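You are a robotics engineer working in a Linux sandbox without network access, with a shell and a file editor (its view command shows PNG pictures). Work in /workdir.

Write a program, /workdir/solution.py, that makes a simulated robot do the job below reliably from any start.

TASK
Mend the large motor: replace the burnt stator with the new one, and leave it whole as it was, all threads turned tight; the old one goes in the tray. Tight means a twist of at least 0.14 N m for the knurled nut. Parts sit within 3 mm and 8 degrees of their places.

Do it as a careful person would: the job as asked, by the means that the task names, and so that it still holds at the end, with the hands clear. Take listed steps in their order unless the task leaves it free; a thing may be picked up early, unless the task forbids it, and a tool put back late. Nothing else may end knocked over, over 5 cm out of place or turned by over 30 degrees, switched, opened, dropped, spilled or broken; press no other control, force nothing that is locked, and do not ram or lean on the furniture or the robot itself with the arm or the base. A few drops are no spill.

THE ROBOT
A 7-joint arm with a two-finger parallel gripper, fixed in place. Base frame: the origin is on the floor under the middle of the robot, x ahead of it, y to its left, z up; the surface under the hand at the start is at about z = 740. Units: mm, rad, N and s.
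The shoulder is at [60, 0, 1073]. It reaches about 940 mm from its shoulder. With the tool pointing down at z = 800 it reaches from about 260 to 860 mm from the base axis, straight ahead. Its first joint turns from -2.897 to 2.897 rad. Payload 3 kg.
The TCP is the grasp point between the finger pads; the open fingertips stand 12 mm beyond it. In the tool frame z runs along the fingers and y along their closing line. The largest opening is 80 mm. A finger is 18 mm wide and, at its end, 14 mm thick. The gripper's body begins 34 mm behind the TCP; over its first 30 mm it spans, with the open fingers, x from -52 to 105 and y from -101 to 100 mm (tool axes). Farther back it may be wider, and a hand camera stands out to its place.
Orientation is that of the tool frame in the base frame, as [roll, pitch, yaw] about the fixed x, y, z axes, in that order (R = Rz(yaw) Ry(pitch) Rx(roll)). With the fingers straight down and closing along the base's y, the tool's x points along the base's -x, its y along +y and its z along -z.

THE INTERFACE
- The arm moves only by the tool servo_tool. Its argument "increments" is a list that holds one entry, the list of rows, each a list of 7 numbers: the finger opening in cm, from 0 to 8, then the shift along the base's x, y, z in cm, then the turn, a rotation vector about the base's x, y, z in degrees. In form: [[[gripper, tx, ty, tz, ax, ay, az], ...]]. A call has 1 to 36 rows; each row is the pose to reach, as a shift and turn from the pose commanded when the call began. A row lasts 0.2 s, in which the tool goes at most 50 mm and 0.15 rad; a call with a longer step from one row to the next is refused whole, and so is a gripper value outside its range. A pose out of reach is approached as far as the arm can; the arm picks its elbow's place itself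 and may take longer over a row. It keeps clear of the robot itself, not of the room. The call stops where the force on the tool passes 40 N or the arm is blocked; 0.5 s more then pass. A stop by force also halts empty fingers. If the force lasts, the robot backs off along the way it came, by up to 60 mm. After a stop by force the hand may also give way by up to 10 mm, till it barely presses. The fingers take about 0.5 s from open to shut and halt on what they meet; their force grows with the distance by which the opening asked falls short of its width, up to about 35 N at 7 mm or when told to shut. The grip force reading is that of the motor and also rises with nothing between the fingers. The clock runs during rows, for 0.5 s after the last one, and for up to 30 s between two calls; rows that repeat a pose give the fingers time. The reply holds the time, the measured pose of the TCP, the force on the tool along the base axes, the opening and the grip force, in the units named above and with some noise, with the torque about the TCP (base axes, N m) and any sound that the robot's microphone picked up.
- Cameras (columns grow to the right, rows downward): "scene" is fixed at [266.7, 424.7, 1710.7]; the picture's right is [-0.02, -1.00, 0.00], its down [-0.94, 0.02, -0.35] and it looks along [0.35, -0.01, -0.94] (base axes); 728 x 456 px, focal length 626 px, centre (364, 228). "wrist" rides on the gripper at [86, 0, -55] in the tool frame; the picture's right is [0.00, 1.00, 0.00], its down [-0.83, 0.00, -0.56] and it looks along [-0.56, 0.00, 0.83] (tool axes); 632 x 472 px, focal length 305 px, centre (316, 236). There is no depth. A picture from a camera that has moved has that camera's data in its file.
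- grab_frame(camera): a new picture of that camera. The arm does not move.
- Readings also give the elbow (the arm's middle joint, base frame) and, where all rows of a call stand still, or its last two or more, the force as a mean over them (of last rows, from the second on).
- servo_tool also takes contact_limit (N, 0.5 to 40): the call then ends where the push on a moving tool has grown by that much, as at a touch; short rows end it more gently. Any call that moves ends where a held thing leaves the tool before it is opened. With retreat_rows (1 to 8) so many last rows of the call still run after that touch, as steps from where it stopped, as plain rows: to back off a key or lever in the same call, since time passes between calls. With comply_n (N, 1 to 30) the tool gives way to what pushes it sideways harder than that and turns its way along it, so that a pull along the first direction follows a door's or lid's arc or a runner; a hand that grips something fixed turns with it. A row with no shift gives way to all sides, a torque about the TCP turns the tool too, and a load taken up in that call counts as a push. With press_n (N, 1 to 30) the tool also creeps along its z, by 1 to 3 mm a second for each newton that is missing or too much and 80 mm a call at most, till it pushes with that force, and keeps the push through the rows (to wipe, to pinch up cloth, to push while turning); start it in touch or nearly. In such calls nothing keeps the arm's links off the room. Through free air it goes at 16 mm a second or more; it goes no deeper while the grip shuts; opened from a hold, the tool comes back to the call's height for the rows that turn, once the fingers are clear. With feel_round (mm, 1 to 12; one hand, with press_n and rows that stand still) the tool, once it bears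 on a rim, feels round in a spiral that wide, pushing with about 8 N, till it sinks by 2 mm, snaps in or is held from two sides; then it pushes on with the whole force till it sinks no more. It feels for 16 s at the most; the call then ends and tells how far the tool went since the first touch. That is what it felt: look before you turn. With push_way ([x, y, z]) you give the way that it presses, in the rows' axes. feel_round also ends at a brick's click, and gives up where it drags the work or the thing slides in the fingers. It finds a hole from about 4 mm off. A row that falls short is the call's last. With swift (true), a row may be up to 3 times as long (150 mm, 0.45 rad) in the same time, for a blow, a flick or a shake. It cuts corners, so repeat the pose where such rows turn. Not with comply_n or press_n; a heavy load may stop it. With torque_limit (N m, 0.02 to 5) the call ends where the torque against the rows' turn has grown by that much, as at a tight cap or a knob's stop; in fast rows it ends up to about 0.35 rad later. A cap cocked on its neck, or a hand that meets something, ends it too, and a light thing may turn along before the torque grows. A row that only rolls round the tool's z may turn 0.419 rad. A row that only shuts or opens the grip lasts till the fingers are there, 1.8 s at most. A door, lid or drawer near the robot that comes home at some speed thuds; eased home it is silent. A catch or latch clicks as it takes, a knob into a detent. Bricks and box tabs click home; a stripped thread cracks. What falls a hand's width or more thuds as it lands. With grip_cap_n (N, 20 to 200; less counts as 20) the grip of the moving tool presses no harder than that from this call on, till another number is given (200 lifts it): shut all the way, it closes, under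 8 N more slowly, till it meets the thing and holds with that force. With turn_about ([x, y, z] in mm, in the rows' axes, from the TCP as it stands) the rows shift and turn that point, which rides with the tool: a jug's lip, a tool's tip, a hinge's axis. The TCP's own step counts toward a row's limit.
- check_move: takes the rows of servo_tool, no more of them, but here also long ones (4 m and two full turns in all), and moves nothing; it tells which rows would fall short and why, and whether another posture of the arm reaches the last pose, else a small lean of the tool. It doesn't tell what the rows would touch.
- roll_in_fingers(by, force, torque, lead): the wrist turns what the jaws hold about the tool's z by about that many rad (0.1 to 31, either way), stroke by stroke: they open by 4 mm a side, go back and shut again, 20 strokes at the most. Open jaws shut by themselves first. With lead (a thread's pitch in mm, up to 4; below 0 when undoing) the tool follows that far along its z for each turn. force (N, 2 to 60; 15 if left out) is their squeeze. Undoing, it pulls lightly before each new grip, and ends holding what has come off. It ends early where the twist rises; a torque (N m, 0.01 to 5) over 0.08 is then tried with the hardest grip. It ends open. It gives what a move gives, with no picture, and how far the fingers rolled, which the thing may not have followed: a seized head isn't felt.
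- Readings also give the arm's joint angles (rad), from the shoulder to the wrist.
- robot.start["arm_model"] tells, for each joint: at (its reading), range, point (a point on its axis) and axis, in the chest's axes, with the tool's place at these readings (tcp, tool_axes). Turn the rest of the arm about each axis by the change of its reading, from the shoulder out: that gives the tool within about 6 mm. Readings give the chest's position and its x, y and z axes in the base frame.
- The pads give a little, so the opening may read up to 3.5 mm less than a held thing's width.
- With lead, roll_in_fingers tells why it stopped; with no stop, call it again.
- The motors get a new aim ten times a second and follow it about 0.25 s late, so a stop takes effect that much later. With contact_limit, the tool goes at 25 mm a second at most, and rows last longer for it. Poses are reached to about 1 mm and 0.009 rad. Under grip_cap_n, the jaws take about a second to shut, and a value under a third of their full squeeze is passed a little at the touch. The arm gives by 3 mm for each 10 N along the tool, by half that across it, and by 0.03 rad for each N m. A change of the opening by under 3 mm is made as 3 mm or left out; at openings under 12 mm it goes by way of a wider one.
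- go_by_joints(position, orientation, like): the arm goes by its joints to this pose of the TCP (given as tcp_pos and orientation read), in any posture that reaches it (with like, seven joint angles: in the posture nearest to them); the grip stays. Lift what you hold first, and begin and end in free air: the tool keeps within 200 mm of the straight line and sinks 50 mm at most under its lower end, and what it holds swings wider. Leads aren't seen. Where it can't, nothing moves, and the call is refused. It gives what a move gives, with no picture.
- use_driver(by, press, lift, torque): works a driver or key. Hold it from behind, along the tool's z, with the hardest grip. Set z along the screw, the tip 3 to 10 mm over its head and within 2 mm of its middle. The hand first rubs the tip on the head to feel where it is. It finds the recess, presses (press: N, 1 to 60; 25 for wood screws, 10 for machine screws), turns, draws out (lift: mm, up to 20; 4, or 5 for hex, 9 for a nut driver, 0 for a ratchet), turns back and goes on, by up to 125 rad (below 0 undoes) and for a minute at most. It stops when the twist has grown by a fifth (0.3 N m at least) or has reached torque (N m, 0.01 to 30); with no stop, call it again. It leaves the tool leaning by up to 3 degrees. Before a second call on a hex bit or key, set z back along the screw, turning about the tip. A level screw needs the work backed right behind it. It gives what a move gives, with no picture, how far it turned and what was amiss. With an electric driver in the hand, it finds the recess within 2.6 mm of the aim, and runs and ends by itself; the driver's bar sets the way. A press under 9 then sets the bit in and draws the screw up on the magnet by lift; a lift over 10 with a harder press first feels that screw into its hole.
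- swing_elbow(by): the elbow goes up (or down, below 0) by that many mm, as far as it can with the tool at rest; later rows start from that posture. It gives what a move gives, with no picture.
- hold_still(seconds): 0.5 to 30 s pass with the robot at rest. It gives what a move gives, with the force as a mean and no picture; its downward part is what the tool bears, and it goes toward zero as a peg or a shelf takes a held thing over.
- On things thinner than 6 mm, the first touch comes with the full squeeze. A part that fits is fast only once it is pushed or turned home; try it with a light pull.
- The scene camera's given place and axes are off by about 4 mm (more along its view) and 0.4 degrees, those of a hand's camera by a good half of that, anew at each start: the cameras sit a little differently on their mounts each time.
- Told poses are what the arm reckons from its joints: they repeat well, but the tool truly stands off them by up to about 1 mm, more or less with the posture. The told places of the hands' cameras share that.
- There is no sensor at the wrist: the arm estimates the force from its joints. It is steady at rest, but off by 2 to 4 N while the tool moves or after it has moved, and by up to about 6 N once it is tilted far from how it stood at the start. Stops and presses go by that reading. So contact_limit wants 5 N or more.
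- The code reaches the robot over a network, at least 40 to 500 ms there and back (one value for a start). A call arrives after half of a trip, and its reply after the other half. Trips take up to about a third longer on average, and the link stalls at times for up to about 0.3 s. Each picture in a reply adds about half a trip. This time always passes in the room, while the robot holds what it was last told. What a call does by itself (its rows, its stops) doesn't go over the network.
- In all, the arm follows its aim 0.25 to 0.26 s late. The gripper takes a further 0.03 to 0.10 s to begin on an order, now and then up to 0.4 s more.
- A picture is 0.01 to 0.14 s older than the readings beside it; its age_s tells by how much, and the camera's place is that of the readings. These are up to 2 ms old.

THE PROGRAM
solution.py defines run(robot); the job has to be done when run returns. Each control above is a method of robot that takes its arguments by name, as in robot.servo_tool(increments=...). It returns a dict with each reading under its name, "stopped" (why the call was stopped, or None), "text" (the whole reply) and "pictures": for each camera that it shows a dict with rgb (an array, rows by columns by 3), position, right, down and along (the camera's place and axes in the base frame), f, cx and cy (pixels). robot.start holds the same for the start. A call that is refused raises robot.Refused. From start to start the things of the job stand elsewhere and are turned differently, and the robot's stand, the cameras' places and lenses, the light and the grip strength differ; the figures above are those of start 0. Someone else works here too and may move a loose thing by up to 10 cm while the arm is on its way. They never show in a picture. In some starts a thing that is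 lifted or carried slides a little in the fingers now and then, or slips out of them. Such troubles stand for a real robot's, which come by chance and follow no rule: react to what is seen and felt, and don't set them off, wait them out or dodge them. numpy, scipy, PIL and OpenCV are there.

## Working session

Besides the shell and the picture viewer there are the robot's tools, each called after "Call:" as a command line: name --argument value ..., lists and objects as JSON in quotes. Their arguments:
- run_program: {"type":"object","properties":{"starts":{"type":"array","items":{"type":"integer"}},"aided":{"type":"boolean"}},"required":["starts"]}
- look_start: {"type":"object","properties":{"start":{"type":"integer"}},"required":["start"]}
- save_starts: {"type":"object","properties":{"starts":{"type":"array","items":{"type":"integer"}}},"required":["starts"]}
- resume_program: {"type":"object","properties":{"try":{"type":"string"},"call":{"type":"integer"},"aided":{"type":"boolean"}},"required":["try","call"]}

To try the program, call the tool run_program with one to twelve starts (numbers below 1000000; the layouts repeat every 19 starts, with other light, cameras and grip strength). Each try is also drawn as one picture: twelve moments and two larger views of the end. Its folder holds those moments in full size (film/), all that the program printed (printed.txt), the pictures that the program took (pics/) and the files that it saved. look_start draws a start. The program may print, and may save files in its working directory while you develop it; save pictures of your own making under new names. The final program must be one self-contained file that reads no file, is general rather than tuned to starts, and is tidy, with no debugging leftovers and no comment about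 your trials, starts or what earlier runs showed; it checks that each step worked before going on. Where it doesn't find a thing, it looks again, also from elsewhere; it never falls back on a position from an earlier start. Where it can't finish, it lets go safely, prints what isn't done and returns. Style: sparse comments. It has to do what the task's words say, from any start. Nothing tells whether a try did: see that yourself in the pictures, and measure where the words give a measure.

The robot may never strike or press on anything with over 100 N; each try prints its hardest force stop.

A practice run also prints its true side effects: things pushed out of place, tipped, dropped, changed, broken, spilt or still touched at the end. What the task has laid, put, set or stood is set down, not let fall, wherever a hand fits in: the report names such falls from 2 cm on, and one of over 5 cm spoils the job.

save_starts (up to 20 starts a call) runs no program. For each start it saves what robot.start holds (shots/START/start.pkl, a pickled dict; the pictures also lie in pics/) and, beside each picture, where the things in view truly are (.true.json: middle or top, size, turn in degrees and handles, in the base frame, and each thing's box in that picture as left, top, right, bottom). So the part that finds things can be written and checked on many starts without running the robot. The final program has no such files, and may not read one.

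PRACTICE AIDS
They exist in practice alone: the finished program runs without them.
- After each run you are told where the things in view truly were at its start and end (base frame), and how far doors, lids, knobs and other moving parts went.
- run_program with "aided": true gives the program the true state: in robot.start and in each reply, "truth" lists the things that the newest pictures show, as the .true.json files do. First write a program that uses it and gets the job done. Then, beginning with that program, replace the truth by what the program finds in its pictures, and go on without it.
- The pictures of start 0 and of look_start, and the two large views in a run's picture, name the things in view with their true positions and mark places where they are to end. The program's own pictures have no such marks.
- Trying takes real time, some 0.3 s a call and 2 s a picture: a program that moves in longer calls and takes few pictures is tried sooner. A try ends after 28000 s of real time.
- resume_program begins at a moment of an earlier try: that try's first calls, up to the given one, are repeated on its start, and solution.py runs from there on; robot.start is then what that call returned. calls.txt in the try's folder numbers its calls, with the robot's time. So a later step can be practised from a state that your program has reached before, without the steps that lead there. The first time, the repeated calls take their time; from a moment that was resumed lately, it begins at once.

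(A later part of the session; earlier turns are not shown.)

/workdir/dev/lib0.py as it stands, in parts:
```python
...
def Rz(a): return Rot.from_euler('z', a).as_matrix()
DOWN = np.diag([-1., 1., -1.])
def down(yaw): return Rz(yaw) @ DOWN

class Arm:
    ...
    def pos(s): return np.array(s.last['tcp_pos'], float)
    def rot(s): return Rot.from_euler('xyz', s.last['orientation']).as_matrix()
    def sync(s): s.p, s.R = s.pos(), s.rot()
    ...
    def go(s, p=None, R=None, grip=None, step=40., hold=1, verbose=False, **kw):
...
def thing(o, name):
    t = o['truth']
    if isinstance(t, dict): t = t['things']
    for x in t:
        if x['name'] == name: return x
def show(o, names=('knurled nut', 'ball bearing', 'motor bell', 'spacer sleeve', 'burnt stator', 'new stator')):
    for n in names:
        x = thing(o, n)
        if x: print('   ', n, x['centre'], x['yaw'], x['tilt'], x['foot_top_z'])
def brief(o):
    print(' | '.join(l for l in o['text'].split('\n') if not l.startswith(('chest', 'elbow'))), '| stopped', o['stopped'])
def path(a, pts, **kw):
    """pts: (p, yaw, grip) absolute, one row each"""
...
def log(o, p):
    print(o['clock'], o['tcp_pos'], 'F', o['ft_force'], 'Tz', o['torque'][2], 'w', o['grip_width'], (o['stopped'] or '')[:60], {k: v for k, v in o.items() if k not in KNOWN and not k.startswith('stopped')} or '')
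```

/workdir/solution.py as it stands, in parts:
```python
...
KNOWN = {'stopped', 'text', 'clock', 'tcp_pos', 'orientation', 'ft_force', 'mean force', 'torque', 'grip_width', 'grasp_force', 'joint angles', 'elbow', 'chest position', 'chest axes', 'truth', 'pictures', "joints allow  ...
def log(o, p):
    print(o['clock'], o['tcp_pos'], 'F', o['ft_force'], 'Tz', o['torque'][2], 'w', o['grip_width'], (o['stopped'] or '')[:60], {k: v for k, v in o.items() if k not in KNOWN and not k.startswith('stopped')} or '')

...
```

Call:
resume_program --try "007_start0" --call 228 --aided true

```text
start 0: the program ran to its end; ended at 469 s after 32 calls; force stops 0; side effects: mr nut is still touched; picture: runs/008_start0/film.png
truly, at the start (base frame, mm): new stator middle [507.0, 568.0, 752.0], turned -61.0 degrees; motor bell middle [520.0, 431.0, 783.0], turned -45.0 degrees; ball bearing middle [520.0, 431.0, 804.0], turned -45.0 degrees; knurled nut middle [520.0, 431.0, 817.0], turned -45.0 degrees; burnt stator middle [514.0, 426.0, 771.0], turned -45.0 degrees; scrap top [660.0, 359.0, 744.0], turned -39.0 degrees; yellow plug middle [257.0, 614.0, 745.0], turned -45.0 degrees; yellow plug middle [286.0, 586.0, 745.0], turned -45.0 degrees; yellow plug middle [314.0, 557.0, 745.0], turned -45.0 degrees; charging lead middle [330.0, 687.0, 743.0]; charging lead middle [358.0, 658.0, 743.0]; charging lead middle [387.0, 630.0, 743.0]; yellow plug middle [403.0, 760.0, 745.0], turned -45.0 degrees; yellow plug middle [431.0, 731.0, 745.0], turned -45.0 degrees; yellow plug middle [459.0, 703.0, 745.0], turned -45.0 degrees
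truly, at the end (base frame, mm): new stator middle [514.0, 426.0, 771.0], turned -45.0 degrees; spacer sleeve middle [519.0, 431.0, 790.0], turned -44.0 degrees; motor bell middle [520.0, 431.0, 783.0], turned -45.0 degrees; ball bearing middle [520.0, 431.0, 804.0], turned -45.0 degrees; knurled nut middle [520.0, 431.0, 821.0], turned -88.0 degrees; burnt stator middle [654.0, 365.0, 756.0], turned -135.0 degrees; scrap top [660.0, 359.0, 744.0], turned -39.0 degrees; tray middle [660.0, 359.0, 752.0], turned -39.0 degrees; charging lead middle [387.0, 630.0, 743.0]; yellow plug middle [314.0, 557.0, 745.0], turned -45.0 degrees; yellow plug middle [459.0, 703.0, 745.0], turned -45.0 degrees; charging lead middle [358.0, 658.0, 743.0]; yellow plug middle [286.0, 586.0, 745.0], turned -45.0 degrees; motor leaflet middle [738.0, 667.0, 873.0], turned -41.0 degrees; yellow plug middle [431.0, 731.0, 745.0], turned -45.0 degrees; charging lead middle [330.0, 687.0, 743.0]
ed in row 4: the torque grew by the amount asked; the commanded pose is now the measured one
clock: 452.6 | tcp_pos: [519.5, 431.1, 826.9] | orientation: [3.14, -0.001, -1.936] | ft_force: [0.5, 0.0, -1.4] | mean force: [0.66, 0.19, -1.33] | torque: [-0.03, 0.15, -0.02] | grip_width: 26.6 | grasp_force: 34.8 | joint angles: [0.654, 0.593, 0.103, 1.899, -0.093, 0.654, -0.393] | stops so far: 1, the hardest at 40 N | stopped None
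453.9 [519.5, 431.1, 826.9] F [0.7, -0.1, -2.4] Tz -0.07 w 26.6  
67.3564304536943 -1.965 [0.01, 0.12, -0.07]
    knurled nut [520.0, 431.0, 821.0] -69.0 0 [813.0, 828.0]
455.2 [519.5, 431.1, 826.9] F [0.3, -0.1, -2.6] Tz -0.05 w 26.6  
65.63755706830183 -1.995 [-0.01, 0.05, -0.05]
    knurled nut [520.0, 431.0, 821.0] -70.0 0 [813.0, 828.0]
456.5 [519.5, 431.1, 826.8] F [0.3, -0.7, -1.7] Tz -0.07 w 26.6  
63.918683682909354 -2.026 [0.08, 0.1, -0.07]
    knurled nut [520.0, 431.0, 821.0] -72.0 0 [813.0, 828.0]
457.8 [519.5, 431.1, 826.8] F [-0.5, -0.1, -1.3] Tz -0.03 w 26.6  
62.19981029751688 -2.058 [0.02, 0.06, -0.03]
    knurled nut [520.0, 431.0, 821.0] -74.0 0 [813.0, 828.0]
459.2 [519.5, 431.1, 826.8] F [-0.9, 0.5, -1.4] Tz 0.0 w 26.6  
60.48093691212441 -2.084 [-0.07, 0.06, 0.0]
    knurled nut [520.0, 431.0, 821.0] -76.0 0 [813.0, 828.0]
460.6 [519.6, 431.1, 826.8] F [-1.6, -0.6, -1.0] Tz 0.14 w 26.6  
58.76206352673195 -2.116 [-0.05, -0.12, 0.14]
    knurled nut [520.0, 431.0, 821.0] -77.0 0 [813.0, 828.0]
461.8 [519.6, 431.1, 826.8] F [-0.7, -0.4, -1.1] Tz 0.17 w 26.6  
57.043190141339494 -2.147 [-0.14, -0.09, 0.17]
    knurled nut [520.0, 431.0, 821.0] -79.0 0 [813.0, 828.0]
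463.2 [519.6, 431.1, 826.8] F [-0.4, -1.0, -0.6] Tz 0.2 w 26.6  
55.324316755947024 -2.173 [-0.13, -0.07, 0.2]
    knurled nut [520.0, 431.0, 821.0] -81.0 0 [813.0, 828.0]
464.5 [519.6, 431.1, 826.8] F [-0.3, -0.2, -0.6] Tz 0.21 w 26.6  
53.60544337055455 -2.204 [-0.24, -0.06, 0.21]
    knurled nut [520.0, 431.0, 821.0] -83.0 0 [813.0, 828.0]
465.8 [519.6, 431.1, 826.8] F [-0.4, -0.1, -0.5] Tz 0.18 w 26.6  
51.88656998516208 -2.237 [-0.14, -0.06, 0.18]
    knurled nut [520.0, 431.0, 821.0] -84.0 0 [813.0, 828.0]
467.2 [519.6, 431.1, 826.8] F [-0.3, -0.3, -1.9] Tz 0.13 w 26.6  
50.167696599769606 -2.262 [-0.16, 0.01, 0.13]
    knurled nut [520.0, 431.0, 821.0] -86.0 0 [813.0, 828.0]
468.5 [519.6, 431.1, 826.8] F [-0.3, -0.1, -2.6] Tz 0.08 w 26.6  
48.44882321437713 -2.293 [-0.2, -0.02, 0.08]
    knurled nut [520.0, 431.0, 821.0] -88.0 0 [813.0, 828.0]
```

```bash
cd /workdir; tail -1 runs/008*/calls.txt; grep -v 'w 3[78]' runs/008*/printed.txt | sed 's/knurled nut//' | paste - - | head -22 | cut -c1-200
```

```text
260 468.5 s servo_tool
394.2 [520.0, 430.9, 830.3] F [4.4, -1.3, 3.0] Tz 0.03 w 26.6  	     [520.0, 431.0, 824.0] -152.0 0 [817.0, 832.0]
397.9 [519.5, 431.4, 830.0] F [0.3, 0.1, -1.0] Tz -0.1 w 26.6  	401.0 [519.9, 430.9, 829.5] F [4.6, -1.2, -0.5] Tz -0.05 w 26.6  
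     [520.0, 431.0, 824.0] 88.0 0 [816.0, 831.0]	404.9 [519.5, 430.9, 829.3] F [0.6, -0.7, -2.5] Tz -0.02 w 26.6  
407.3 [519.4, 431.0, 828.8] F [-2.7, -0.6, -1.4] Tz -0.07 w 26.6  	     [520.0, 431.0, 823.0] -32.0 0 [816.0, 831.0]
411.2 [519.2, 432.1, 828.8] F [0.0, 2.6, -1.9] Tz -0.06 w 26.6  	414.4 [520.4, 430.7, 828.3] F [2.5, 0.9, -1.9] Tz -0.15 w 26.6  
     [520.0, 431.0, 823.0] -151.0 0 [816.0, 831.0]	418.4 [519.2, 431.6, 828.4] F [-1.2, 1.6, -2.9] Tz 0.05 w 26.6  
420.8 [520.0, 430.8, 828.2] F [2.1, -0.1, 1.3] Tz -0.02 w 26.6  	     [520.0, 431.0, 823.0] 89.0 0 [815.0, 830.0]
424.4 [519.3, 431.2, 828.1] F [1.6, -1.7, -1.2] Tz -0.03 w 26.6  	426.8 [519.5, 431.1, 827.6] F [-2.8, -0.4, 3.0] Tz 0.13 w 26.6  
     [520.0, 431.0, 822.0] -31.0 0 [815.0, 830.0]	430.4 [519.3, 431.4, 827.7] F [-0.2, 0.6, -0.6] Tz 0.02 w 26.6  
433.1 [519.8, 430.9, 827.4] F [0.3, -2.0, 2.6] Tz 0.06 w 26.6  	     [520.0, 431.0, 822.0] -151.0 0 [814.0, 829.0]
437.0 [519.4, 431.2, 827.3] F [0.5, 0.8, -2.9] Tz -0.04 w 26.6  	439.4 [519.5, 430.7, 826.8] F [-0.1, 1.0, -1.7] Tz -0.08 w 26.6  
     [520.0, 431.0, 821.0] 89.0 0 [814.0, 829.0]	443.1 [519.3, 431.0, 827.1] F [-0.5, -0.2, -2.1] Tz 0.15 w 26.6  
445.5 [519.5, 430.7, 826.6] F [-1.0, -0.7, 0.3] Tz -0.06 w 26.6  	     [520.0, 431.0, 821.0] -31.0 0 [813.0, 828.0]
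449.4 [519.3, 431.1, 827.0] F [-0.3, -0.4, -1.1] Tz -0.14 w 26.6  	450.9 [519.5, 431.1, 826.9] F [1.4, 0.4, -1.4] Tz -0.01 w 26.6 stopped in row 4: the torque grew by the amount asked; the c 
     [520.0, 431.0, 821.0] -67.0 0 [813.0, 828.0]	clock: 450.9 | tcp_pos: [519.5, 431.1, 826.9] | orientation: [3.14, -0.001, -1.936] | ft_force: [1.4, 0.4, -1.4] | torque: [-0.03, 0.15, -0.01] | grip
clock: 452.6 | tcp_pos: [519.5, 431.1, 826.9] | orientation: [3.14, -0.001, -1.936] | ft_force: [0.5, 0.0, -1.4] | mean force: [0.66, 0.19, -1.33] | torque: [-0.03, 0.15, -0.02] | grip_width: 26.6 | g
67.3564304536943 -1.965 [0.01, 0.12, -0.07]	     [520.0, 431.0, 821.0] -69.0 0 [813.0, 828.0]
455.2 [519.5, 431.1, 826.9] F [0.3, -0.1, -2.6] Tz -0.05 w 26.6  	65.63755706830183 -1.995 [-0.01, 0.05, -0.05]
     [520.0, 431.0, 821.0] -70.0 0 [813.0, 828.0]	456.5 [519.5, 431.1, 826.8] F [0.3, -0.7, -1.7] Tz -0.07 w 26.6  
63.918683682909354 -2.026 [0.08, 0.1, -0.07]	     [520.0, 431.0, 821.0] -72.0 0 [813.0, 828.0]
457.8 [519.5, 431.1, 826.8] F [-0.5, -0.1, -1.3] Tz -0.03 w 26.6  	62.19981029751688 -2.058 [0.02, 0.06, -0.03]
     [520.0, 431.0, 821.0] -74.0 0 [813.0, 828.0]	459.2 [519.5, 431.1, 826.8] F [-0.9, 0.5, -1.4] Tz 0.0 w 26.6  
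```

```bash
cd /workdir; cat dev/lib0.py > solution.py; cat >> solution.py <<'EOF'

def run(robot):
    a = Arm(robot); a.grip = 0
    M = np.array([519.5, 431.2, 0]); psi = np.radians(-45)
    y0 = psi + np.pi / 2
    P = lambda z: [M[0], M[1], z]
    A = np.radians(120); n = 6
    z = a.pos()[2] - 1.5
    cur = y0
    yaw = lambda R: Rot.from_matrix(R @ DOWN.T).as_rotvec()[2]
    for k in range(24):
        end = y0 - A / 2
        if k == 17: break
        dz = 1.25 * (cur - end) / 2 / np.pi
        pts = [(P(z - dz * i / n), down(cur + (end - cur) * i / n), 0) for i in range(1, n + 1)]
        z -= dz
        o = path(a, pts, torque_limit=0.5)
        show(o, ['knurled nut'])
        if o['stopped']:
            brief(o); break
        z = o['tcp_pos'][2]
        cur = y0 + A / 2
        pts = [(P(z), down(end), 38)] * 2 + [(P(z), down(end + A * i / 6), 38) for i in range(1, 7)] + [(P(z), down(cur), 38)] + [(P(z), down(cur), 0)] * 3
        path(a, pts)
        z -= 0.7
    hard = 0
    for k in range(70):
        y = yaw(a.R) - (0.06 if not hard else 0.015)
        o = path(a, [(a.p, down(y), 0)] * 2)
        lag = yaw(a.rot()) - y
        t = thing(o, 'knurled nut')
        print('@ cmd %.1f lag %.3f Tz %.2f' % (np.degrees(y), lag, o['torque'][2]), o['tcp_pos'][2], o['grip_width'], t['yaw'], t['foot_top_z'], o.get('sound', ''))
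        if lag > 0.008: hard += 1
        if hard > 25 or np.degrees(y) < -50: break
EOF
```

```text
(no output)
```

Call:
resume_program --try "007_start0" --call 228 --aided true

```text
start 0: the program ran to its end; ended at 543 s after 80 calls; force stops 0; side effects: mr nut is still touched; picture: runs/009_start0/film.png
truly, at the start (base frame, mm): new stator middle [507.0, 568.0, 752.0], turned -61.0 degrees; motor bell middle [520.0, 431.0, 783.0], turned -45.0 degrees; ball bearing middle [520.0, 431.0, 804.0], turned -45.0 degrees; knurled nut middle [520.0, 431.0, 817.0], turned -45.0 degrees; burnt stator middle [514.0, 426.0, 771.0], turned -45.0 degrees; scrap top [660.0, 359.0, 744.0], turned -39.0 degrees; yellow plug middle [257.0, 614.0, 745.0], turned -45.0 degrees; yellow plug middle [286.0, 586.0, 745.0], turned -45.0 degrees; yellow plug middle [314.0, 557.0, 745.0], turned -45.0 degrees; charging lead middle [330.0, 687.0, 743.0]; charging lead middle [358.0, 658.0, 743.0]; charging lead middle [387.0, 630.0, 743.0]; yellow plug middle [403.0, 760.0, 745.0], turned -45.0 degrees; yellow plug middle [431.0, 731.0, 745.0], turned -45.0 degrees; yellow plug middle [459.0, 703.0, 745.0], turned -45.0 degrees
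truly, at the end (base frame, mm): new stator middle [514.0, 426.0, 771.0], turned -45.0 degrees; spacer sleeve middle [519.0, 431.0, 790.0], turned -44.0 degrees; motor bell middle [520.0, 431.0, 783.0], turned -45.0 degrees; ball bearing middle [520.0, 431.0, 804.0], turned -45.0 degrees; knurled nut middle [520.0, 431.0, 817.0], turned -69.0 degrees; burnt stator middle [654.0, 365.0, 756.0], turned -135.0 degrees; scrap top [660.0, 359.0, 744.0], turned -39.0 degrees; tray middle [660.0, 359.0, 752.0], turned -39.0 degrees; charging lead middle [387.0, 630.0, 743.0]; yellow plug middle [314.0, 557.0, 745.0], turned -45.0 degrees; yellow plug middle [459.0, 703.0, 745.0], turned -45.0 degrees; charging lead middle [358.0, 658.0, 743.0]; yellow plug middle [286.0, 586.0, 745.0], turned -45.0 degrees; motor leaflet middle [738.0, 667.0, 873.0], turned -41.0 degrees; yellow plug middle [431.0, 731.0, 745.0], turned -45.0 degrees; charging lead middle [330.0, 687.0, 743.0]
 825.4 26.4 -4.0 [810.0, 825.0] 
522.2 [519.6, 431.1, 825.3] F [0.7, 0.1, -1.7] Tz -0.1 w 26.4  
@ cmd 8.7 lag -0.001 Tz -0.10 825.3 26.4 -7.0 [810.0, 825.0] 
523.4 [519.6, 431.0, 825.3] F [0.6, 1.0, -2.9] Tz -0.11 w 26.4  
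@ cmd 5.3 lag -0.004 Tz -0.11 825.3 26.4 -11.0 [810.0, 825.0] 
524.5 [519.6, 431.0, 825.3] F [1.2, -0.1, -2.4] Tz -0.12 w 26.4  
@ cmd 1.9 lag -0.000 Tz -0.12 825.3 26.4 -14.0 [810.0, 825.0] 
525.6 [519.6, 431.0, 825.3] F [0.4, 0.2, -2.7] Tz -0.09 w 26.4  
@ cmd -1.6 lag -0.004 Tz -0.09 825.3 26.4 -18.0 [810.0, 825.0] 
526.7 [519.6, 431.0, 825.3] F [0.0, -1.2, -1.6] Tz -0.08 w 26.4  
@ cmd -5.0 lag -0.001 Tz -0.08 825.3 26.4 -21.0 [810.0, 825.0] 
527.9 [519.6, 431.0, 825.3] F [1.1, -1.1, -1.2] Tz -0.12 w 26.4  
@ cmd -8.4 lag -0.002 Tz -0.12 825.3 26.4 -25.0 [810.0, 825.0] 
529.0 [519.6, 431.0, 825.3] F [0.7, -1.4, -1.6] Tz -0.1 w 26.4  
@ cmd -11.9 lag -0.000 Tz -0.10 825.3 26.4 -28.0 [810.0, 825.0] 
530.2 [519.7, 430.9, 825.2] F [1.1, -1.9, -0.8] Tz -0.09 w 26.4  
@ cmd -15.3 lag 0.001 Tz -0.09 825.2 26.4 -31.0 [810.0, 825.0] 
531.3 [519.6, 430.8, 825.2] F [-0.6, -2.1, -0.4] Tz 0.0 w 26.4  
@ cmd -18.8 lag -0.000 Tz 0.00 825.2 26.4 -35.0 [810.0, 825.0] 
532.5 [519.6, 430.8, 825.2] F [-0.8, -0.2, -0.7] Tz -0.15 w 26.4  
@ cmd -22.2 lag -0.000 Tz -0.15 825.2 26.4 -38.0 [810.0, 825.0] 
533.5 [519.6, 430.8, 825.2] F [0.0, -0.9, -0.7] Tz -0.17 w 26.4  
@ cmd -25.6 lag -0.003 Tz -0.17 825.2 26.4 -42.0 [810.0, 825.0] 
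534.7 [519.6, 430.8, 825.2] F [1.7, -0.9, -0.3] Tz -0.17 w 26.4  
@ cmd -29.1 lag -0.004 Tz -0.17 825.2 26.4 -45.0 [810.0, 825.0] 
535.8 [519.6, 430.8, 825.2] F [1.1, 1.4, 0.0] Tz -0.14 w 26.4  
@ cmd -32.5 lag 0.001 Tz -0.14 825.2 26.4 -49.0 [810.0, 825.0] 
537.7 [519.6, 430.8, 825.2] F [0.5, -0.5, -0.6] Tz -0.09 w 26.4  
@ cmd -35.9 lag -0.000 Tz -0.09 825.2 26.4 -52.0 [810.0, 825.0] 
538.8 [519.6, 430.8, 825.1] F [0.3, 0.0, -1.8] Tz -0.11 w 26.4  
@ cmd -39.4 lag 0.002 Tz -0.11 825.1 26.4 -55.0 [810.0, 825.0] 
539.9 [519.6, 430.8, 825.1] F [-1.1, 0.7, -4.6] Tz -0.1 w 26.4  
@ cmd -42.8 lag 0.001 Tz -0.10 825.1 26.4 -59.0 [810.0, 825.0] 
541.0 [519.6, 430.8, 825.1] F [-0.4, -1.5, -4.0] Tz -0.06 w 26.4  
@ cmd -46.3 lag -0.004 Tz -0.06 825.1 26.4 -63.0 [810.0, 825.0] 
542.2 [519.6, 430.7, 825.1] F [-0.7, -1.5, -4.9] Tz -0.07 w 26.4  
@ cmd -49.7 lag 0.002 Tz -0.07 825.1 26.4 -66.0 [810.0, 825.0] 
543.3 [519.6, 430.7, 825.1] F [-0.7, -2.3, -4.7] Tz -0.08 w 26.4  
@ cmd -53.1 lag -0.000 Tz -0.08 825.1 26.4 -69.0 [810.0, 825.0]
```

```bash
cd /workdir; tail -1 runs/009*/calls.txt; grep -E "^@|^clock|\{" runs/009*/printed.txt | cut -c1-200
```

```text
308 543.3 s servo_tool
@ cmd 101.6 lag 0.004 Tz -0.12 825.7 26.4 86.0 [810.0, 825.0] 
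@ cmd 98.1 lag -0.000 Tz 0.00 825.7 26.4 82.0 [810.0, 825.0] 
@ cmd 94.7 lag 0.002 Tz -0.11 825.7 26.4 79.0 [810.0, 825.0] 
@ cmd 91.2 lag 0.001 Tz -0.13 825.7 26.4 75.0 [810.0, 825.0] 
@ cmd 87.8 lag -0.001 Tz -0.21 825.7 26.4 72.0 [810.0, 825.0] 
@ cmd 84.4 lag 0.002 Tz -0.14 825.7 26.4 68.0 [810.0, 825.0] 
@ cmd 80.9 lag -0.002 Tz -0.13 825.6 26.4 65.0 [810.0, 825.0] 
@ cmd 77.5 lag -0.003 Tz -0.15 825.6 26.4 61.0 [810.0, 825.0] 
@ cmd 74.1 lag 0.001 Tz -0.07 825.6 26.4 58.0 [810.0, 825.0] 
@ cmd 70.6 lag -0.002 Tz 0.01 825.6 26.4 54.0 [810.0, 825.0] 
@ cmd 67.2 lag 0.002 Tz -0.02 825.6 26.4 51.0 [810.0, 825.0] 
@ cmd 63.7 lag -0.002 Tz -0.07 825.6 26.4 47.0 [810.0, 825.0] 
@ cmd 60.3 lag -0.000 Tz -0.06 825.6 26.4 44.0 [810.0, 825.0] 
@ cmd 56.9 lag -0.003 Tz 0.08 825.5 26.4 41.0 [810.0, 825.0] 
@ cmd 53.4 lag 0.003 Tz 0.02 825.5 26.4 37.0 [810.0, 825.0] 
@ cmd 50.0 lag -0.000 Tz -0.01 825.5 26.4 34.0 [810.0, 825.0] 
@ cmd 46.6 lag -0.003 Tz 0.11 825.5 26.4 30.0 [810.0, 825.0] 
@ cmd 43.1 lag 0.003 Tz 0.07 825.5 26.4 27.0 [810.0, 825.0] 
@ cmd 39.7 lag -0.000 Tz 0.09 825.5 26.4 24.0 [810.0, 825.0] 
@ cmd 36.2 lag 0.002 Tz 0.03 825.5 26.4 20.0 [810.0, 825.0] 
@ cmd 32.8 lag 0.003 Tz -0.04 825.4 26.4 17.0 [810.0, 825.0] 
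@ cmd 29.4 lag -0.001 Tz -0.03 825.4 26.4 13.0 [810.0, 825.0] 
@ cmd 25.9 lag -0.001 Tz -0.07 825.4 26.4 10.0 [810.0, 825.0] 
@ cmd 22.5 lag -0.002 Tz 0.00 825.4 26.4 6.0 [810.0, 825.0] 
@ cmd 19.1 lag -0.003 Tz -0.03 825.4 26.4 3.0 [810.0, 825.0] 
@ cmd 15.6 lag -0.004 Tz -0.05 825.4 26.4 -1.0 [810.0, 825.0] 
@ cmd 12.2 lag 0.004 Tz -0.16 825.4 26.4 -4.0 [810.0, 825.0] 
@ cmd 8.7 lag -0.001 Tz -0.10 825.3 26.4 -7.0 [810.0, 825.0] 
@ cmd 5.3 lag -0.004 Tz -0.11 825.3 26.4 -11.0 [810.0, 825.0] 
@ cmd 1.9 lag -0.000 Tz -0.12 825.3 26.4 -14.0 [810.0, 825.0] 
@ cmd -1.6 lag -0.004 Tz -0.09 825.3 26.4 -18.0 [810.0, 825.0] 
@ cmd -5.0 lag -0.001 Tz -0.08 825.3 26.4 -21.0 [810.0, 825.0] 
@ cmd -8.4 lag -0.002 Tz -0.12 825.3 26.4 -25.0 [810.0, 825.0] 
@ cmd -11.9 lag -0.000 Tz -0.10 825.3 26.4 -28.0 [810.0, 825.0] 
@ cmd -15.3 lag 0.001 Tz -0.09 825.2 26.4 -31.0 [810.0, 825.0] 
@ cmd -18.8 lag -0.000 Tz 0.00 825.2 26.4 -35.0 [810.0, 825.0] 
@ cmd -22.2 lag -0.000 Tz -0.15 825.2 26.4 -38.0 [810.0, 825.0] 
@ cmd -25.6 lag -0.003 Tz -0.17 825.2 26.4 -42.0 [810.0, 825.0] 
@ cmd -29.1 lag -0.004 Tz -0.17 825.2 26.4 -45.0 [810.0, 825.0] 
@ cmd -32.5 lag 0.001 Tz -0.14 825.2 26.4 -49.0 [810.0, 825.0] 
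@ cmd -35.9 lag -0.000 Tz -0.09 825.2 26.4 -52.0 [810.0, 825.0] 
@ cmd -39.4 lag 0.002 Tz -0.11 825.1 26.4 -55.0 [810.0, 825.0] 
@ cmd -42.8 lag 0.001 Tz -0.10 825.1 26.4 -59.0 [810.0, 825.0] 
@ cmd -46.3 lag -0.004 Tz -0.06 825.1 26.4 -63.0 [810.0, 825.0] 
@ cmd -49.7 lag 0.002 Tz -0.07 825.1 26.4 -66.0 [810.0, 825.0] 
@ cmd -53.1 lag -0.000 Tz -0.08 825.1 26.4 -69.0 [810.0, 825.0] 
```

```bash
cd /workdir; sed -i 's/if k == 17: break/pass/; s/hard = 0/hard = 1/; s/range(70)/range(24)/; s/if hard > 25 or np.degrees(y) < -50: break/if o["stopped"]: break/; s/def log(o, p):/def log(o, p):\n    if o["clock"] < 505: return/' solution.py
```

```text
(no output)
```

Call:
resume_program --try "007_start0" --call 228 --aided true

```text
start 0: the program ran to its end; ended at 551 s after 69 calls; force stops 0; side effects: mr nut is still touched; picture: runs/010_start0/film.png
truly, at the start (base frame, mm): new stator middle [507.0, 568.0, 752.0], turned -61.0 degrees; motor bell middle [520.0, 431.0, 783.0], turned -45.0 degrees; ball bearing middle [520.0, 431.0, 804.0], turned -45.0 degrees; knurled nut middle [520.0, 431.0, 817.0], turned -45.0 degrees; burnt stator middle [514.0, 426.0, 771.0], turned -45.0 degrees; scrap top [660.0, 359.0, 744.0], turned -39.0 degrees; yellow plug middle [257.0, 614.0, 745.0], turned -45.0 degrees; yellow plug middle [286.0, 586.0, 745.0], turned -45.0 degrees; yellow plug middle [314.0, 557.0, 745.0], turned -45.0 degrees; charging lead middle [330.0, 687.0, 743.0]; charging lead middle [358.0, 658.0, 743.0]; charging lead middle [387.0, 630.0, 743.0]; yellow plug middle [403.0, 760.0, 745.0], turned -45.0 degrees; yellow plug middle [431.0, 731.0, 745.0], turned -45.0 degrees; yellow plug middle [459.0, 703.0,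 745.0], turned -45.0 degrees
truly, at the end (base frame, mm): new stator middle [514.0, 426.0, 771.0], turned -45.0 degrees; spacer sleeve middle [519.0, 431.0, 790.0], turned -44.0 degrees; motor bell middle [520.0, 431.0, 783.0], turned -45.0 degrees; ball bearing middle [520.0, 431.0, 804.0], turned -45.0 degrees; knurled nut middle [520.0, 431.0, 817.0], turned -94.0 degrees; burnt stator middle [654.0, 365.0, 756.0], turned -135.0 degrees; scrap top [660.0, 359.0, 744.0], turned -39.0 degrees; tray middle [660.0, 359.0, 752.0], turned -39.0 degrees; charging lead middle [387.0, 630.0, 743.0]; yellow plug middle [314.0, 557.0, 745.0], turned -45.0 degrees; yellow plug middle [459.0, 703.0, 745.0], turned -45.0 degrees; charging lead middle [358.0, 658.0, 743.0]; yellow plug middle [286.0, 586.0, 745.0], turned -45.0 degrees; motor leaflet middle [738.0, 667.0, 873.0], turned -41.0 degrees; yellow plug middle [431.0, 731.0, 745.0], turned -45.0 degrees; charging lead middle [330.0, 687.0, 743.0]
-1.7] Tz 0.24 w 26.6  
@ cmd 35.2 lag 0.017 Tz 0.24 825.1 26.6 -94.0 [809.0, 825.0] 
531.0 [519.1, 430.7, 825.1] F [1.2, -1.9, -1.9] Tz 0.23 w 26.6  
@ cmd 34.4 lag 0.018 Tz 0.23 825.1 26.6 -94.0 [809.0, 825.0] 
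532.2 [519.1, 430.7, 825.1] F [1.3, -0.8, -1.4] Tz 0.16 w 26.6  
@ cmd 33.5 lag 0.014 Tz 0.16 825.1 26.6 -94.0 [809.0, 825.0] 
533.3 [519.1, 430.7, 825.1] F [1.1, -0.7, -1.1] Tz 0.19 w 26.9  
@ cmd 32.6 lag 0.013 Tz 0.19 825.1 26.9 -94.0 [809.0, 825.0] 
534.4 [519.1, 430.7, 825.1] F [1.7, -0.3, -1.4] Tz 0.17 w 26.9  
@ cmd 31.8 lag 0.011 Tz 0.17 825.1 26.9 -94.0 [809.0, 825.0] 
535.5 [519.1, 430.7, 825.1] F [1.2, -0.1, -1.3] Tz 0.18 w 26.9  
@ cmd 30.9 lag 0.016 Tz 0.18 825.1 26.9 -94.0 [809.0, 825.0] 
536.7 [519.1, 430.7, 825.1] F [0.7, -0.2, -1.8] Tz 0.15 w 26.9  
@ cmd 30.1 lag 0.013 Tz 0.15 825.1 26.9 -94.0 [809.0, 824.0] 
537.8 [519.1, 430.7, 825.1] F [0.5, 0.1, -1.8] Tz 0.15 w 26.9  
@ cmd 29.2 lag 0.011 Tz 0.15 825.1 26.9 -94.0 [809.0, 824.0] 
538.9 [519.1, 430.7, 825.1] F [0.8, -0.3, -2.1] Tz 0.15 w 27.1  
@ cmd 28.3 lag 0.013 Tz 0.15 825.1 27.1 -94.0 [809.0, 825.0] 
540.0 [519.0, 430.7, 825.1] F [0.2, 0.2, -2.0] Tz 0.11 w 27.1  
@ cmd 27.5 lag 0.012 Tz 0.11 825.1 27.1 -94.0 [809.0, 824.0] 
541.1 [519.0, 430.7, 825.1] F [0.3, -1.3, -1.7] Tz 0.13 w 27.1  
@ cmd 26.6 lag 0.012 Tz 0.13 825.1 27.1 -94.0 [809.0, 825.0] 
542.2 [519.0, 430.8, 825.1] F [0.5, -0.9, -1.8] Tz 0.07 w 27.1  
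@ cmd 25.8 lag 0.008 Tz 0.07 825.1 27.1 -94.0 [809.0, 824.0] 
543.3 [519.0, 430.8, 825.1] F [0.6, -0.5, -1.7] Tz 0.03 w 27.1  
@ cmd 24.9 lag 0.012 Tz 0.03 825.1 27.1 -94.0 [809.0, 824.0] 
544.5 [519.0, 430.8, 825.1] F [0.0, -1.0, -0.7] Tz 0.01 w 27.1  
@ cmd 24.0 lag 0.008 Tz 0.01 825.1 27.1 -94.0 [809.0, 825.0] 
545.6 [519.0, 430.8, 825.1] F [-0.7, -0.9, -1.1] Tz 0.05 w 27.1  
@ cmd 23.2 lag 0.011 Tz 0.05 825.1 27.1 -94.0 [809.0, 825.0] 
546.7 [519.0, 430.8, 825.1] F [-1.0, -0.3, -1.3] Tz 0.04 w 27.1  
@ cmd 22.3 lag 0.008 Tz 0.04 825.1 27.1 -94.0 [809.0, 824.0] 
547.8 [519.0, 430.8, 825.1] F [-1.2, -0.3, -1.4] Tz 0.06 w 26.9  
@ cmd 21.5 lag 0.009 Tz 0.06 825.1 26.9 -94.0 [809.0, 824.0] 
548.9 [519.0, 430.8, 825.1] F [-0.9, 0.1, -1.3] Tz 0.08 w 26.9  
@ cmd 20.6 lag 0.012 Tz 0.08 825.1 26.9 -94.0 [809.0, 825.0] 
550.1 [519.0, 430.8, 825.1] F [-1.3, 0.2, -1.1] Tz 0.06 w 26.9  
@ cmd 19.7 lag 0.010 Tz 0.06 825.1 26.9 -94.0 [809.0, 825.0] 
551.2 [519.0, 430.8, 825.1] F [-0.7, -0.4, -0.9] Tz 0.06 w 26.9  
@ cmd 18.9 lag 0.011 Tz 0.06 825.1 26.9 -94.0 [809.0, 825.0]
```

```bash
cd /workdir; grep -B3 -E "^clock" runs/010*/printed.txt | cut -c1-400;  grep -E "^@|\{" runs/010*/printed.txt | cut -c1-200
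```

```text
522.0 [519.4, 430.7, 825.0] F [0.4, -0.1, -0.1] Tz -0.15 w 26.6  
524.1 [519.2, 430.7, 825.1] F [-0.6, -0.6, -1.1] Tz -0.17 w 26.4 stopped in row 4: the torque grew by the amount asked; the c 
    knurled nut [520.0, 431.0, 817.0] -94.0 0 [809.0, 825.0]
clock: 524.1 | tcp_pos: [519.2, 430.7, 825.1] | orientation: [-3.142, 0.0, -2.452] | ft_force: [-0.6, -0.6, -1.1] | torque: [0.22, -0.22, -0.17] | grip_width: 26.4 | grasp_force: 35.5 | joint angles: [0.775, 0.592, -0.023, 1.906, 0.021, 0.644, 0.051] | joints allow a turn about the tool's z of: [2.618, -4.189] | stops so far: 1, the hardest at 40 N | stopped in row 4: the torque grew by the amount
@ cmd 38.7 lag 0.013 Tz 0.05 825.1 26.4 -94.0 [809.0, 825.0] 
@ cmd 37.8 lag 0.014 Tz 0.21 825.1 26.4 -94.0 [809.0, 825.0] 
@ cmd 36.9 lag 0.013 Tz 0.36 825.1 26.4 -94.0 [809.0, 824.0] 
@ cmd 36.1 lag 0.016 Tz 0.37 825.1 26.6 -94.0 [809.0, 825.0] 
@ cmd 35.2 lag 0.017 Tz 0.24 825.1 26.6 -94.0 [809.0, 825.0] 
@ cmd 34.4 lag 0.018 Tz 0.23 825.1 26.6 -94.0 [809.0, 825.0] 
@ cmd 33.5 lag 0.014 Tz 0.16 825.1 26.6 -94.0 [809.0, 825.0] 
@ cmd 32.6 lag 0.013 Tz 0.19 825.1 26.9 -94.0 [809.0, 825.0] 
@ cmd 31.8 lag 0.011 Tz 0.17 825.1 26.9 -94.0 [809.0, 825.0] 
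@ cmd 30.9 lag 0.016 Tz 0.18 825.1 26.9 -94.0 [809.0, 825.0] 
@ cmd 30.1 lag 0.013 Tz 0.15 825.1 26.9 -94.0 [809.0, 824.0] 
@ cmd 29.2 lag 0.011 Tz 0.15 825.1 26.9 -94.0 [809.0, 824.0] 
@ cmd 28.3 lag 0.013 Tz 0.15 825.1 27.1 -94.0 [809.0, 825.0] 
@ cmd 27.5 lag 0.012 Tz 0.11 825.1 27.1 -94.0 [809.0, 824.0] 
@ cmd 26.6 lag 0.012 Tz 0.13 825.1 27.1 -94.0 [809.0, 825.0] 
@ cmd 25.8 lag 0.008 Tz 0.07 825.1 27.1 -94.0 [809.0, 824.0] 
@ cmd 24.9 lag 0.012 Tz 0.03 825.1 27.1 -94.0 [809.0, 824.0] 
@ cmd 24.0 lag 0.008 Tz 0.01 825.1 27.1 -94.0 [809.0, 825.0] 
@ cmd 23.2 lag 0.011 Tz 0.05 825.1 27.1 -94.0 [809.0, 825.0] 
@ cmd 22.3 lag 0.008 Tz 0.04 825.1 27.1 -94.0 [809.0, 824.0] 
@ cmd 21.5 lag 0.009 Tz 0.06 825.1 26.9 -94.0 [809.0, 824.0] 
@ cmd 20.6 lag 0.012 Tz 0.08 825.1 26.9 -94.0 [809.0, 825.0] 
@ cmd 19.7 lag 0.010 Tz 0.06 825.1 26.9 -94.0 [809.0, 825.0] 
@ cmd 18.9 lag 0.011 Tz 0.06 825.1 26.9 -94.0 [809.0, 825.0] 
```

```bash
cd /workdir; grep -n "33[0-4]\.[0-9] s" runs/007_start0/calls.txt; cat dev/lib0.py > solution.py; cat >> solution.py <<'EOF'

def run(robot):
    a = Arm(robot); a.grip = 0
    p0 = a.pos(); R = a.R
    a.go(p0 + [0, 0, 3], hold=1)
    for d in ([3, 0], [-3, 0], [0, 3], [0, -3], [2.1, 2.1], [-2.1, -2.1], [2.1, -2.1], [-2.1, 2.1]):
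        a.go(p0 + [*d, 3], step=1, hold=2)
    for d in ([0.8, 0], [-0.8, 0], [0, 0.8], [0, -0.8]):
        print('--- offset', d)
        c = np.array([519.6, 431.1, 822.3]) + [*d, 0]
        a.go(c + [0, 0, 3], step=5)
        a.go(c + [0, 0, -5], step=1, contact_limit=8)
        if not a.last['stopped']: continue
        o = robot.servo_tool(increments=[[[0, 0, 0, 0, 0, 0, 0]] * 3], press_n=8, feel_round=2)
        a.last = o; a.sync(); log(o, 0); print(o['stopped']); show(o, ['spacer sleeve'])
EOF
```

```text
180:180 330.3 s servo_tool
181:181 330.5 s grab_frame
182:182 333.0 s servo_tool
183:183 333.2 s grab_frame
184:184 334.9 s servo_tool
```

Call:
resume_program --try "007_start0" --call 183 --aided true

```text
start 0: the program ran to its end; ended at 377 s after 19 calls; force stops 0; side effects: mr spacer is still touched; picture: runs/011_start0/film.png
truly, at the start (base frame, mm): new stator middle [507.0, 568.0, 752.0], turned -61.0 degrees; motor bell middle [520.0, 431.0, 783.0], turned -45.0 degrees; ball bearing middle [520.0, 431.0, 804.0], turned -45.0 degrees; knurled nut middle [520.0, 431.0, 817.0], turned -45.0 degrees; burnt stator middle [514.0, 426.0, 771.0], turned -45.0 degrees; scrap top [660.0, 359.0, 744.0], turned -39.0 degrees; yellow plug middle [257.0, 614.0, 745.0], turned -45.0 degrees; yellow plug middle [286.0, 586.0, 745.0], turned -45.0 degrees; yellow plug middle [314.0, 557.0, 745.0], turned -45.0 degrees; charging lead middle [330.0, 687.0, 743.0]; charging lead middle [358.0, 658.0, 743.0]; charging lead middle [387.0, 630.0, 743.0]; yellow plug middle [403.0, 760.0, 745.0], turned -45.0 degrees; yellow plug middle [431.0, 731.0, 745.0], turned -45.0 degrees; yellow plug middle [459.0, 703.0, 745.0], turned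 -45.0 degrees
truly, at the end (base frame, mm): new stator middle [514.0, 426.0, 771.0], turned -45.0 degrees; spacer sleeve middle [520.0, 430.0, 810.0], turned -45.0 degrees; motor bell middle [265.0, 374.0, 757.0], turned -45.0 degrees; knurled nut middle [322.0, 431.0, 747.0], turned -93.0 degrees; burnt stator middle [654.0, 365.0, 756.0], turned -135.0 degrees; scrap top [660.0, 359.0, 744.0], turned -39.0 degrees; tray middle [660.0, 359.0, 752.0], turned -39.0 degrees; charging lead middle [387.0, 630.0, 743.0]; yellow plug middle [314.0, 557.0, 745.0], turned -45.0 degrees; yellow plug middle [459.0, 703.0, 745.0], turned -45.0 degrees; charging lead middle [358.0, 658.0, 743.0]; yellow plug middle [286.0, 586.0, 745.0], turned -45.0 degrees; motor leaflet middle [738.0, 667.0, 873.0], turned -41.0 degrees; yellow plug middle [431.0, 731.0, 745.0], turned -45.0 degrees; charging lead middle [330.0, 687.0, 743.0]; yellow plug middle [403.0, 760.0, 745.0], turned -45.0 degrees
334.5 [519.2, 431.5, 824.5] F [-1.1, -0.3, -2.8] Tz -0.11 w 16.1  
336.2 [520.1, 431.4, 824.9] F [-6.2, -2.2, -2.2] Tz -0.11 w 16.1  
338.5 [518.5, 431.1, 824.8] F [4.5, 1.0, -3.8] Tz -0.09 w 16.1  
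340.7 [519.4, 431.7, 824.5] F [-2.1, -8.2, -1.2] Tz -0.07 w 16.1  
343.0 [518.7, 430.4, 824.8] F [1.9, 3.8, -3.0] Tz 0.01 w 16.1  
345.3 [519.9, 431.4, 824.4] F [-7.0, -6.9, -1.1] Tz 0.01 w 16.1  
347.7 [518.8, 430.4, 825.5] F [4.0, 2.0, -3.4] Tz 0.02 w 16.1  
349.8 [519.8, 430.4, 824.6] F [-2.2, 1.3, -1.7] Tz 0.05 w 16.1  
352.1 [518.9, 431.6, 825.0] F [4.0, -5.6, -2.8] Tz 0.03 w 16.1  
--- offset [0.8, 0]
353.3 [520.0, 431.0, 824.7] F [-0.6, -1.7, -2.8] Tz -0.03 w 16.1  
355.5 [520.1, 430.7, 822.2] F [0.0, -2.4, -2.2] Tz 0.0 w 16.1 stopped in row 8: the force on the tool changed by as much a 
359.9 [519.6, 431.5, 796.9] F [-1.6, -1.8, -1.6] Tz 0.05 w 16.1 stopped in row 3: it sank and bears again, or is held from t {'the tool went since the first touch': [-0.8, 0.4, -25.1]}
stopped in row 3: it sank and bears again, or is held from two sides; the commanded pose is now the measured one
    spacer sleeve [520.0, 431.0, 790.0] -45.0 0 [784.0, 796.0]
--- offset [-0.8, 0]
362.1 [518.6, 430.9, 825.4] F [0.5, 0.0, -2.8] Tz 0.03 w 16.1  
364.6 [519.0, 431.0, 817.9] F [1.0, -0.2, -1.6] Tz 0.23 w 16.1  
--- offset [0, 0.8]
366.0 [519.2, 431.5, 825.7] F [0.6, -0.1, -2.4] Tz 0.03 w 16.1  
368.4 [519.1, 431.7, 822.0] F [-0.8, -0.1, -1.2] Tz 0.19 w 16.1 stopped in row 8: the force on the tool changed by as much a 
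372.5 [519.5, 431.4, 797.1] F [0.2, -1.4, -0.3] Tz 0.07 w 16.1 stopped in row 3: it sank and bears again, or is held from t {'the tool went since the first touch': [0.2, -0.1, -25.0]}
stopped in row 3: it sank and bears again, or is held from two sides; the commanded pose is now the measured one
    spacer sleeve [520.0, 431.0, 790.0] -45.0 0 [784.0, 796.0]
--- offset [0, -0.8]
374.6 [519.3, 430.3, 825.3] F [0.8, -0.5, -2.4] Tz -0.2 w 16.1  
377.2 [519.5, 430.6, 816.9] F [-0.1, -1.3, -1.3] Tz -0.09 w 16.1
```

```bash
cd /workdir; head -12 runs/011*/printed.txt | cut -c1-200
```

```text
334.5 [519.2, 431.5, 824.5] F [-1.1, -0.3, -2.8] Tz -0.11 w 16.1  
336.2 [520.1, 431.4, 824.9] F [-6.2, -2.2, -2.2] Tz -0.11 w 16.1  
338.5 [518.5, 431.1, 824.8] F [4.5, 1.0, -3.8] Tz -0.09 w 16.1  
340.7 [519.4, 431.7, 824.5] F [-2.1, -8.2, -1.2] Tz -0.07 w 16.1  
343.0 [518.7, 430.4, 824.8] F [1.9, 3.8, -3.0] Tz 0.01 w 16.1  
345.3 [519.9, 431.4, 824.4] F [-7.0, -6.9, -1.1] Tz 0.01 w 16.1  
347.7 [518.8, 430.4, 825.5] F [4.0, 2.0, -3.4] Tz 0.02 w 16.1  
349.8 [519.8, 430.4, 824.6] F [-2.2, 1.3, -1.7] Tz 0.05 w 16.1  
352.1 [518.9, 431.6, 825.0] F [4.0, -5.6, -2.8] Tz 0.03 w 16.1  
--- offset [0.8, 0]
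353.3 [520.0, 431.0, 824.7] F [-0.6, -1.7, -2.8] Tz -0.03 w 16.1  
355.5 [520.1, 430.7, 822.2] F [0.0, -2.4, -2.2] Tz 0.0 w 16.1 stopped in row 8: the force on the tool changed by as much a 
```

```bash
cd /workdir; df -h . | tail -1; cat dev/lib0.py > solution.py; cat >> solution.py <<'EOF'

def run(robot):
    a = Arm(robot)
    nut = thing(robot.start, 'knurled nut'); M = np.array(nut['centre']); M[2] = 0; psi = np.radians(nut['yaw'])
    y0 = psi + np.pi / 2
    W = lambda u, v, z: M + Rz(psi) @ [u, v, z]
    L = lambda p: Rz(-psi) @ (np.array(p) - M)
    seen = {}
    def snap(n):
        o = a.snap(n)
        for k in ('new stator', 'scrap'):
            t = thing(o, k)
            if t:
                c = t.get('centre', t.get('top'))
                if k in seen and seen[k] != c: print('@MOVED', k, n, L(seen[k]).round(), L(c).round())
                seen[k] = c
        print('@', n, 'elbow', L(a.last['elbow']).round(), a.last['joint angles'], a.last['stopped'])
    for k in ('new stator', 'scrap'):
        t = thing(robot.start, k); seen[k] = t.get('centre', t.get('top'))
    a.go(W(-20, -130, 1000)); a.go(R=down(y0)); snap('over')
    a.go(W(0, 0, 910)); snap('c0')
    a.go(W(0, 0, 845), down(y0 - 1.1)); snap('c1')
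    a.go(W(0, 0, 845), down(y0 + 1.1)); snap('c2')
    a.go(W(0, 0, 865), down(y0)); snap('c3')
    s = L(seen['new stator'])
    a.go(W(s[0], s[1] - 25, 865)); snap('s0')
    a.go(W(s[0] - 20, s[1] - 45, 850), down(y0 - 0.5)); snap('s1')
    a.go(W(s[0] + 20, s[1] - 45, 850), down(y0 + 0.5)); snap('s2')
    s = L(seen['scrap'])
    a.go(W(s[0] - 40, s[1], 880), down(y0 - np.pi / 2)); snap('t0')
    a.go(W(0, -130, 900), down(y0)); a.snap('sc', 'scene')
EOF
```

```text
/dev/vda        252G  1.5G   80G   2% /
```

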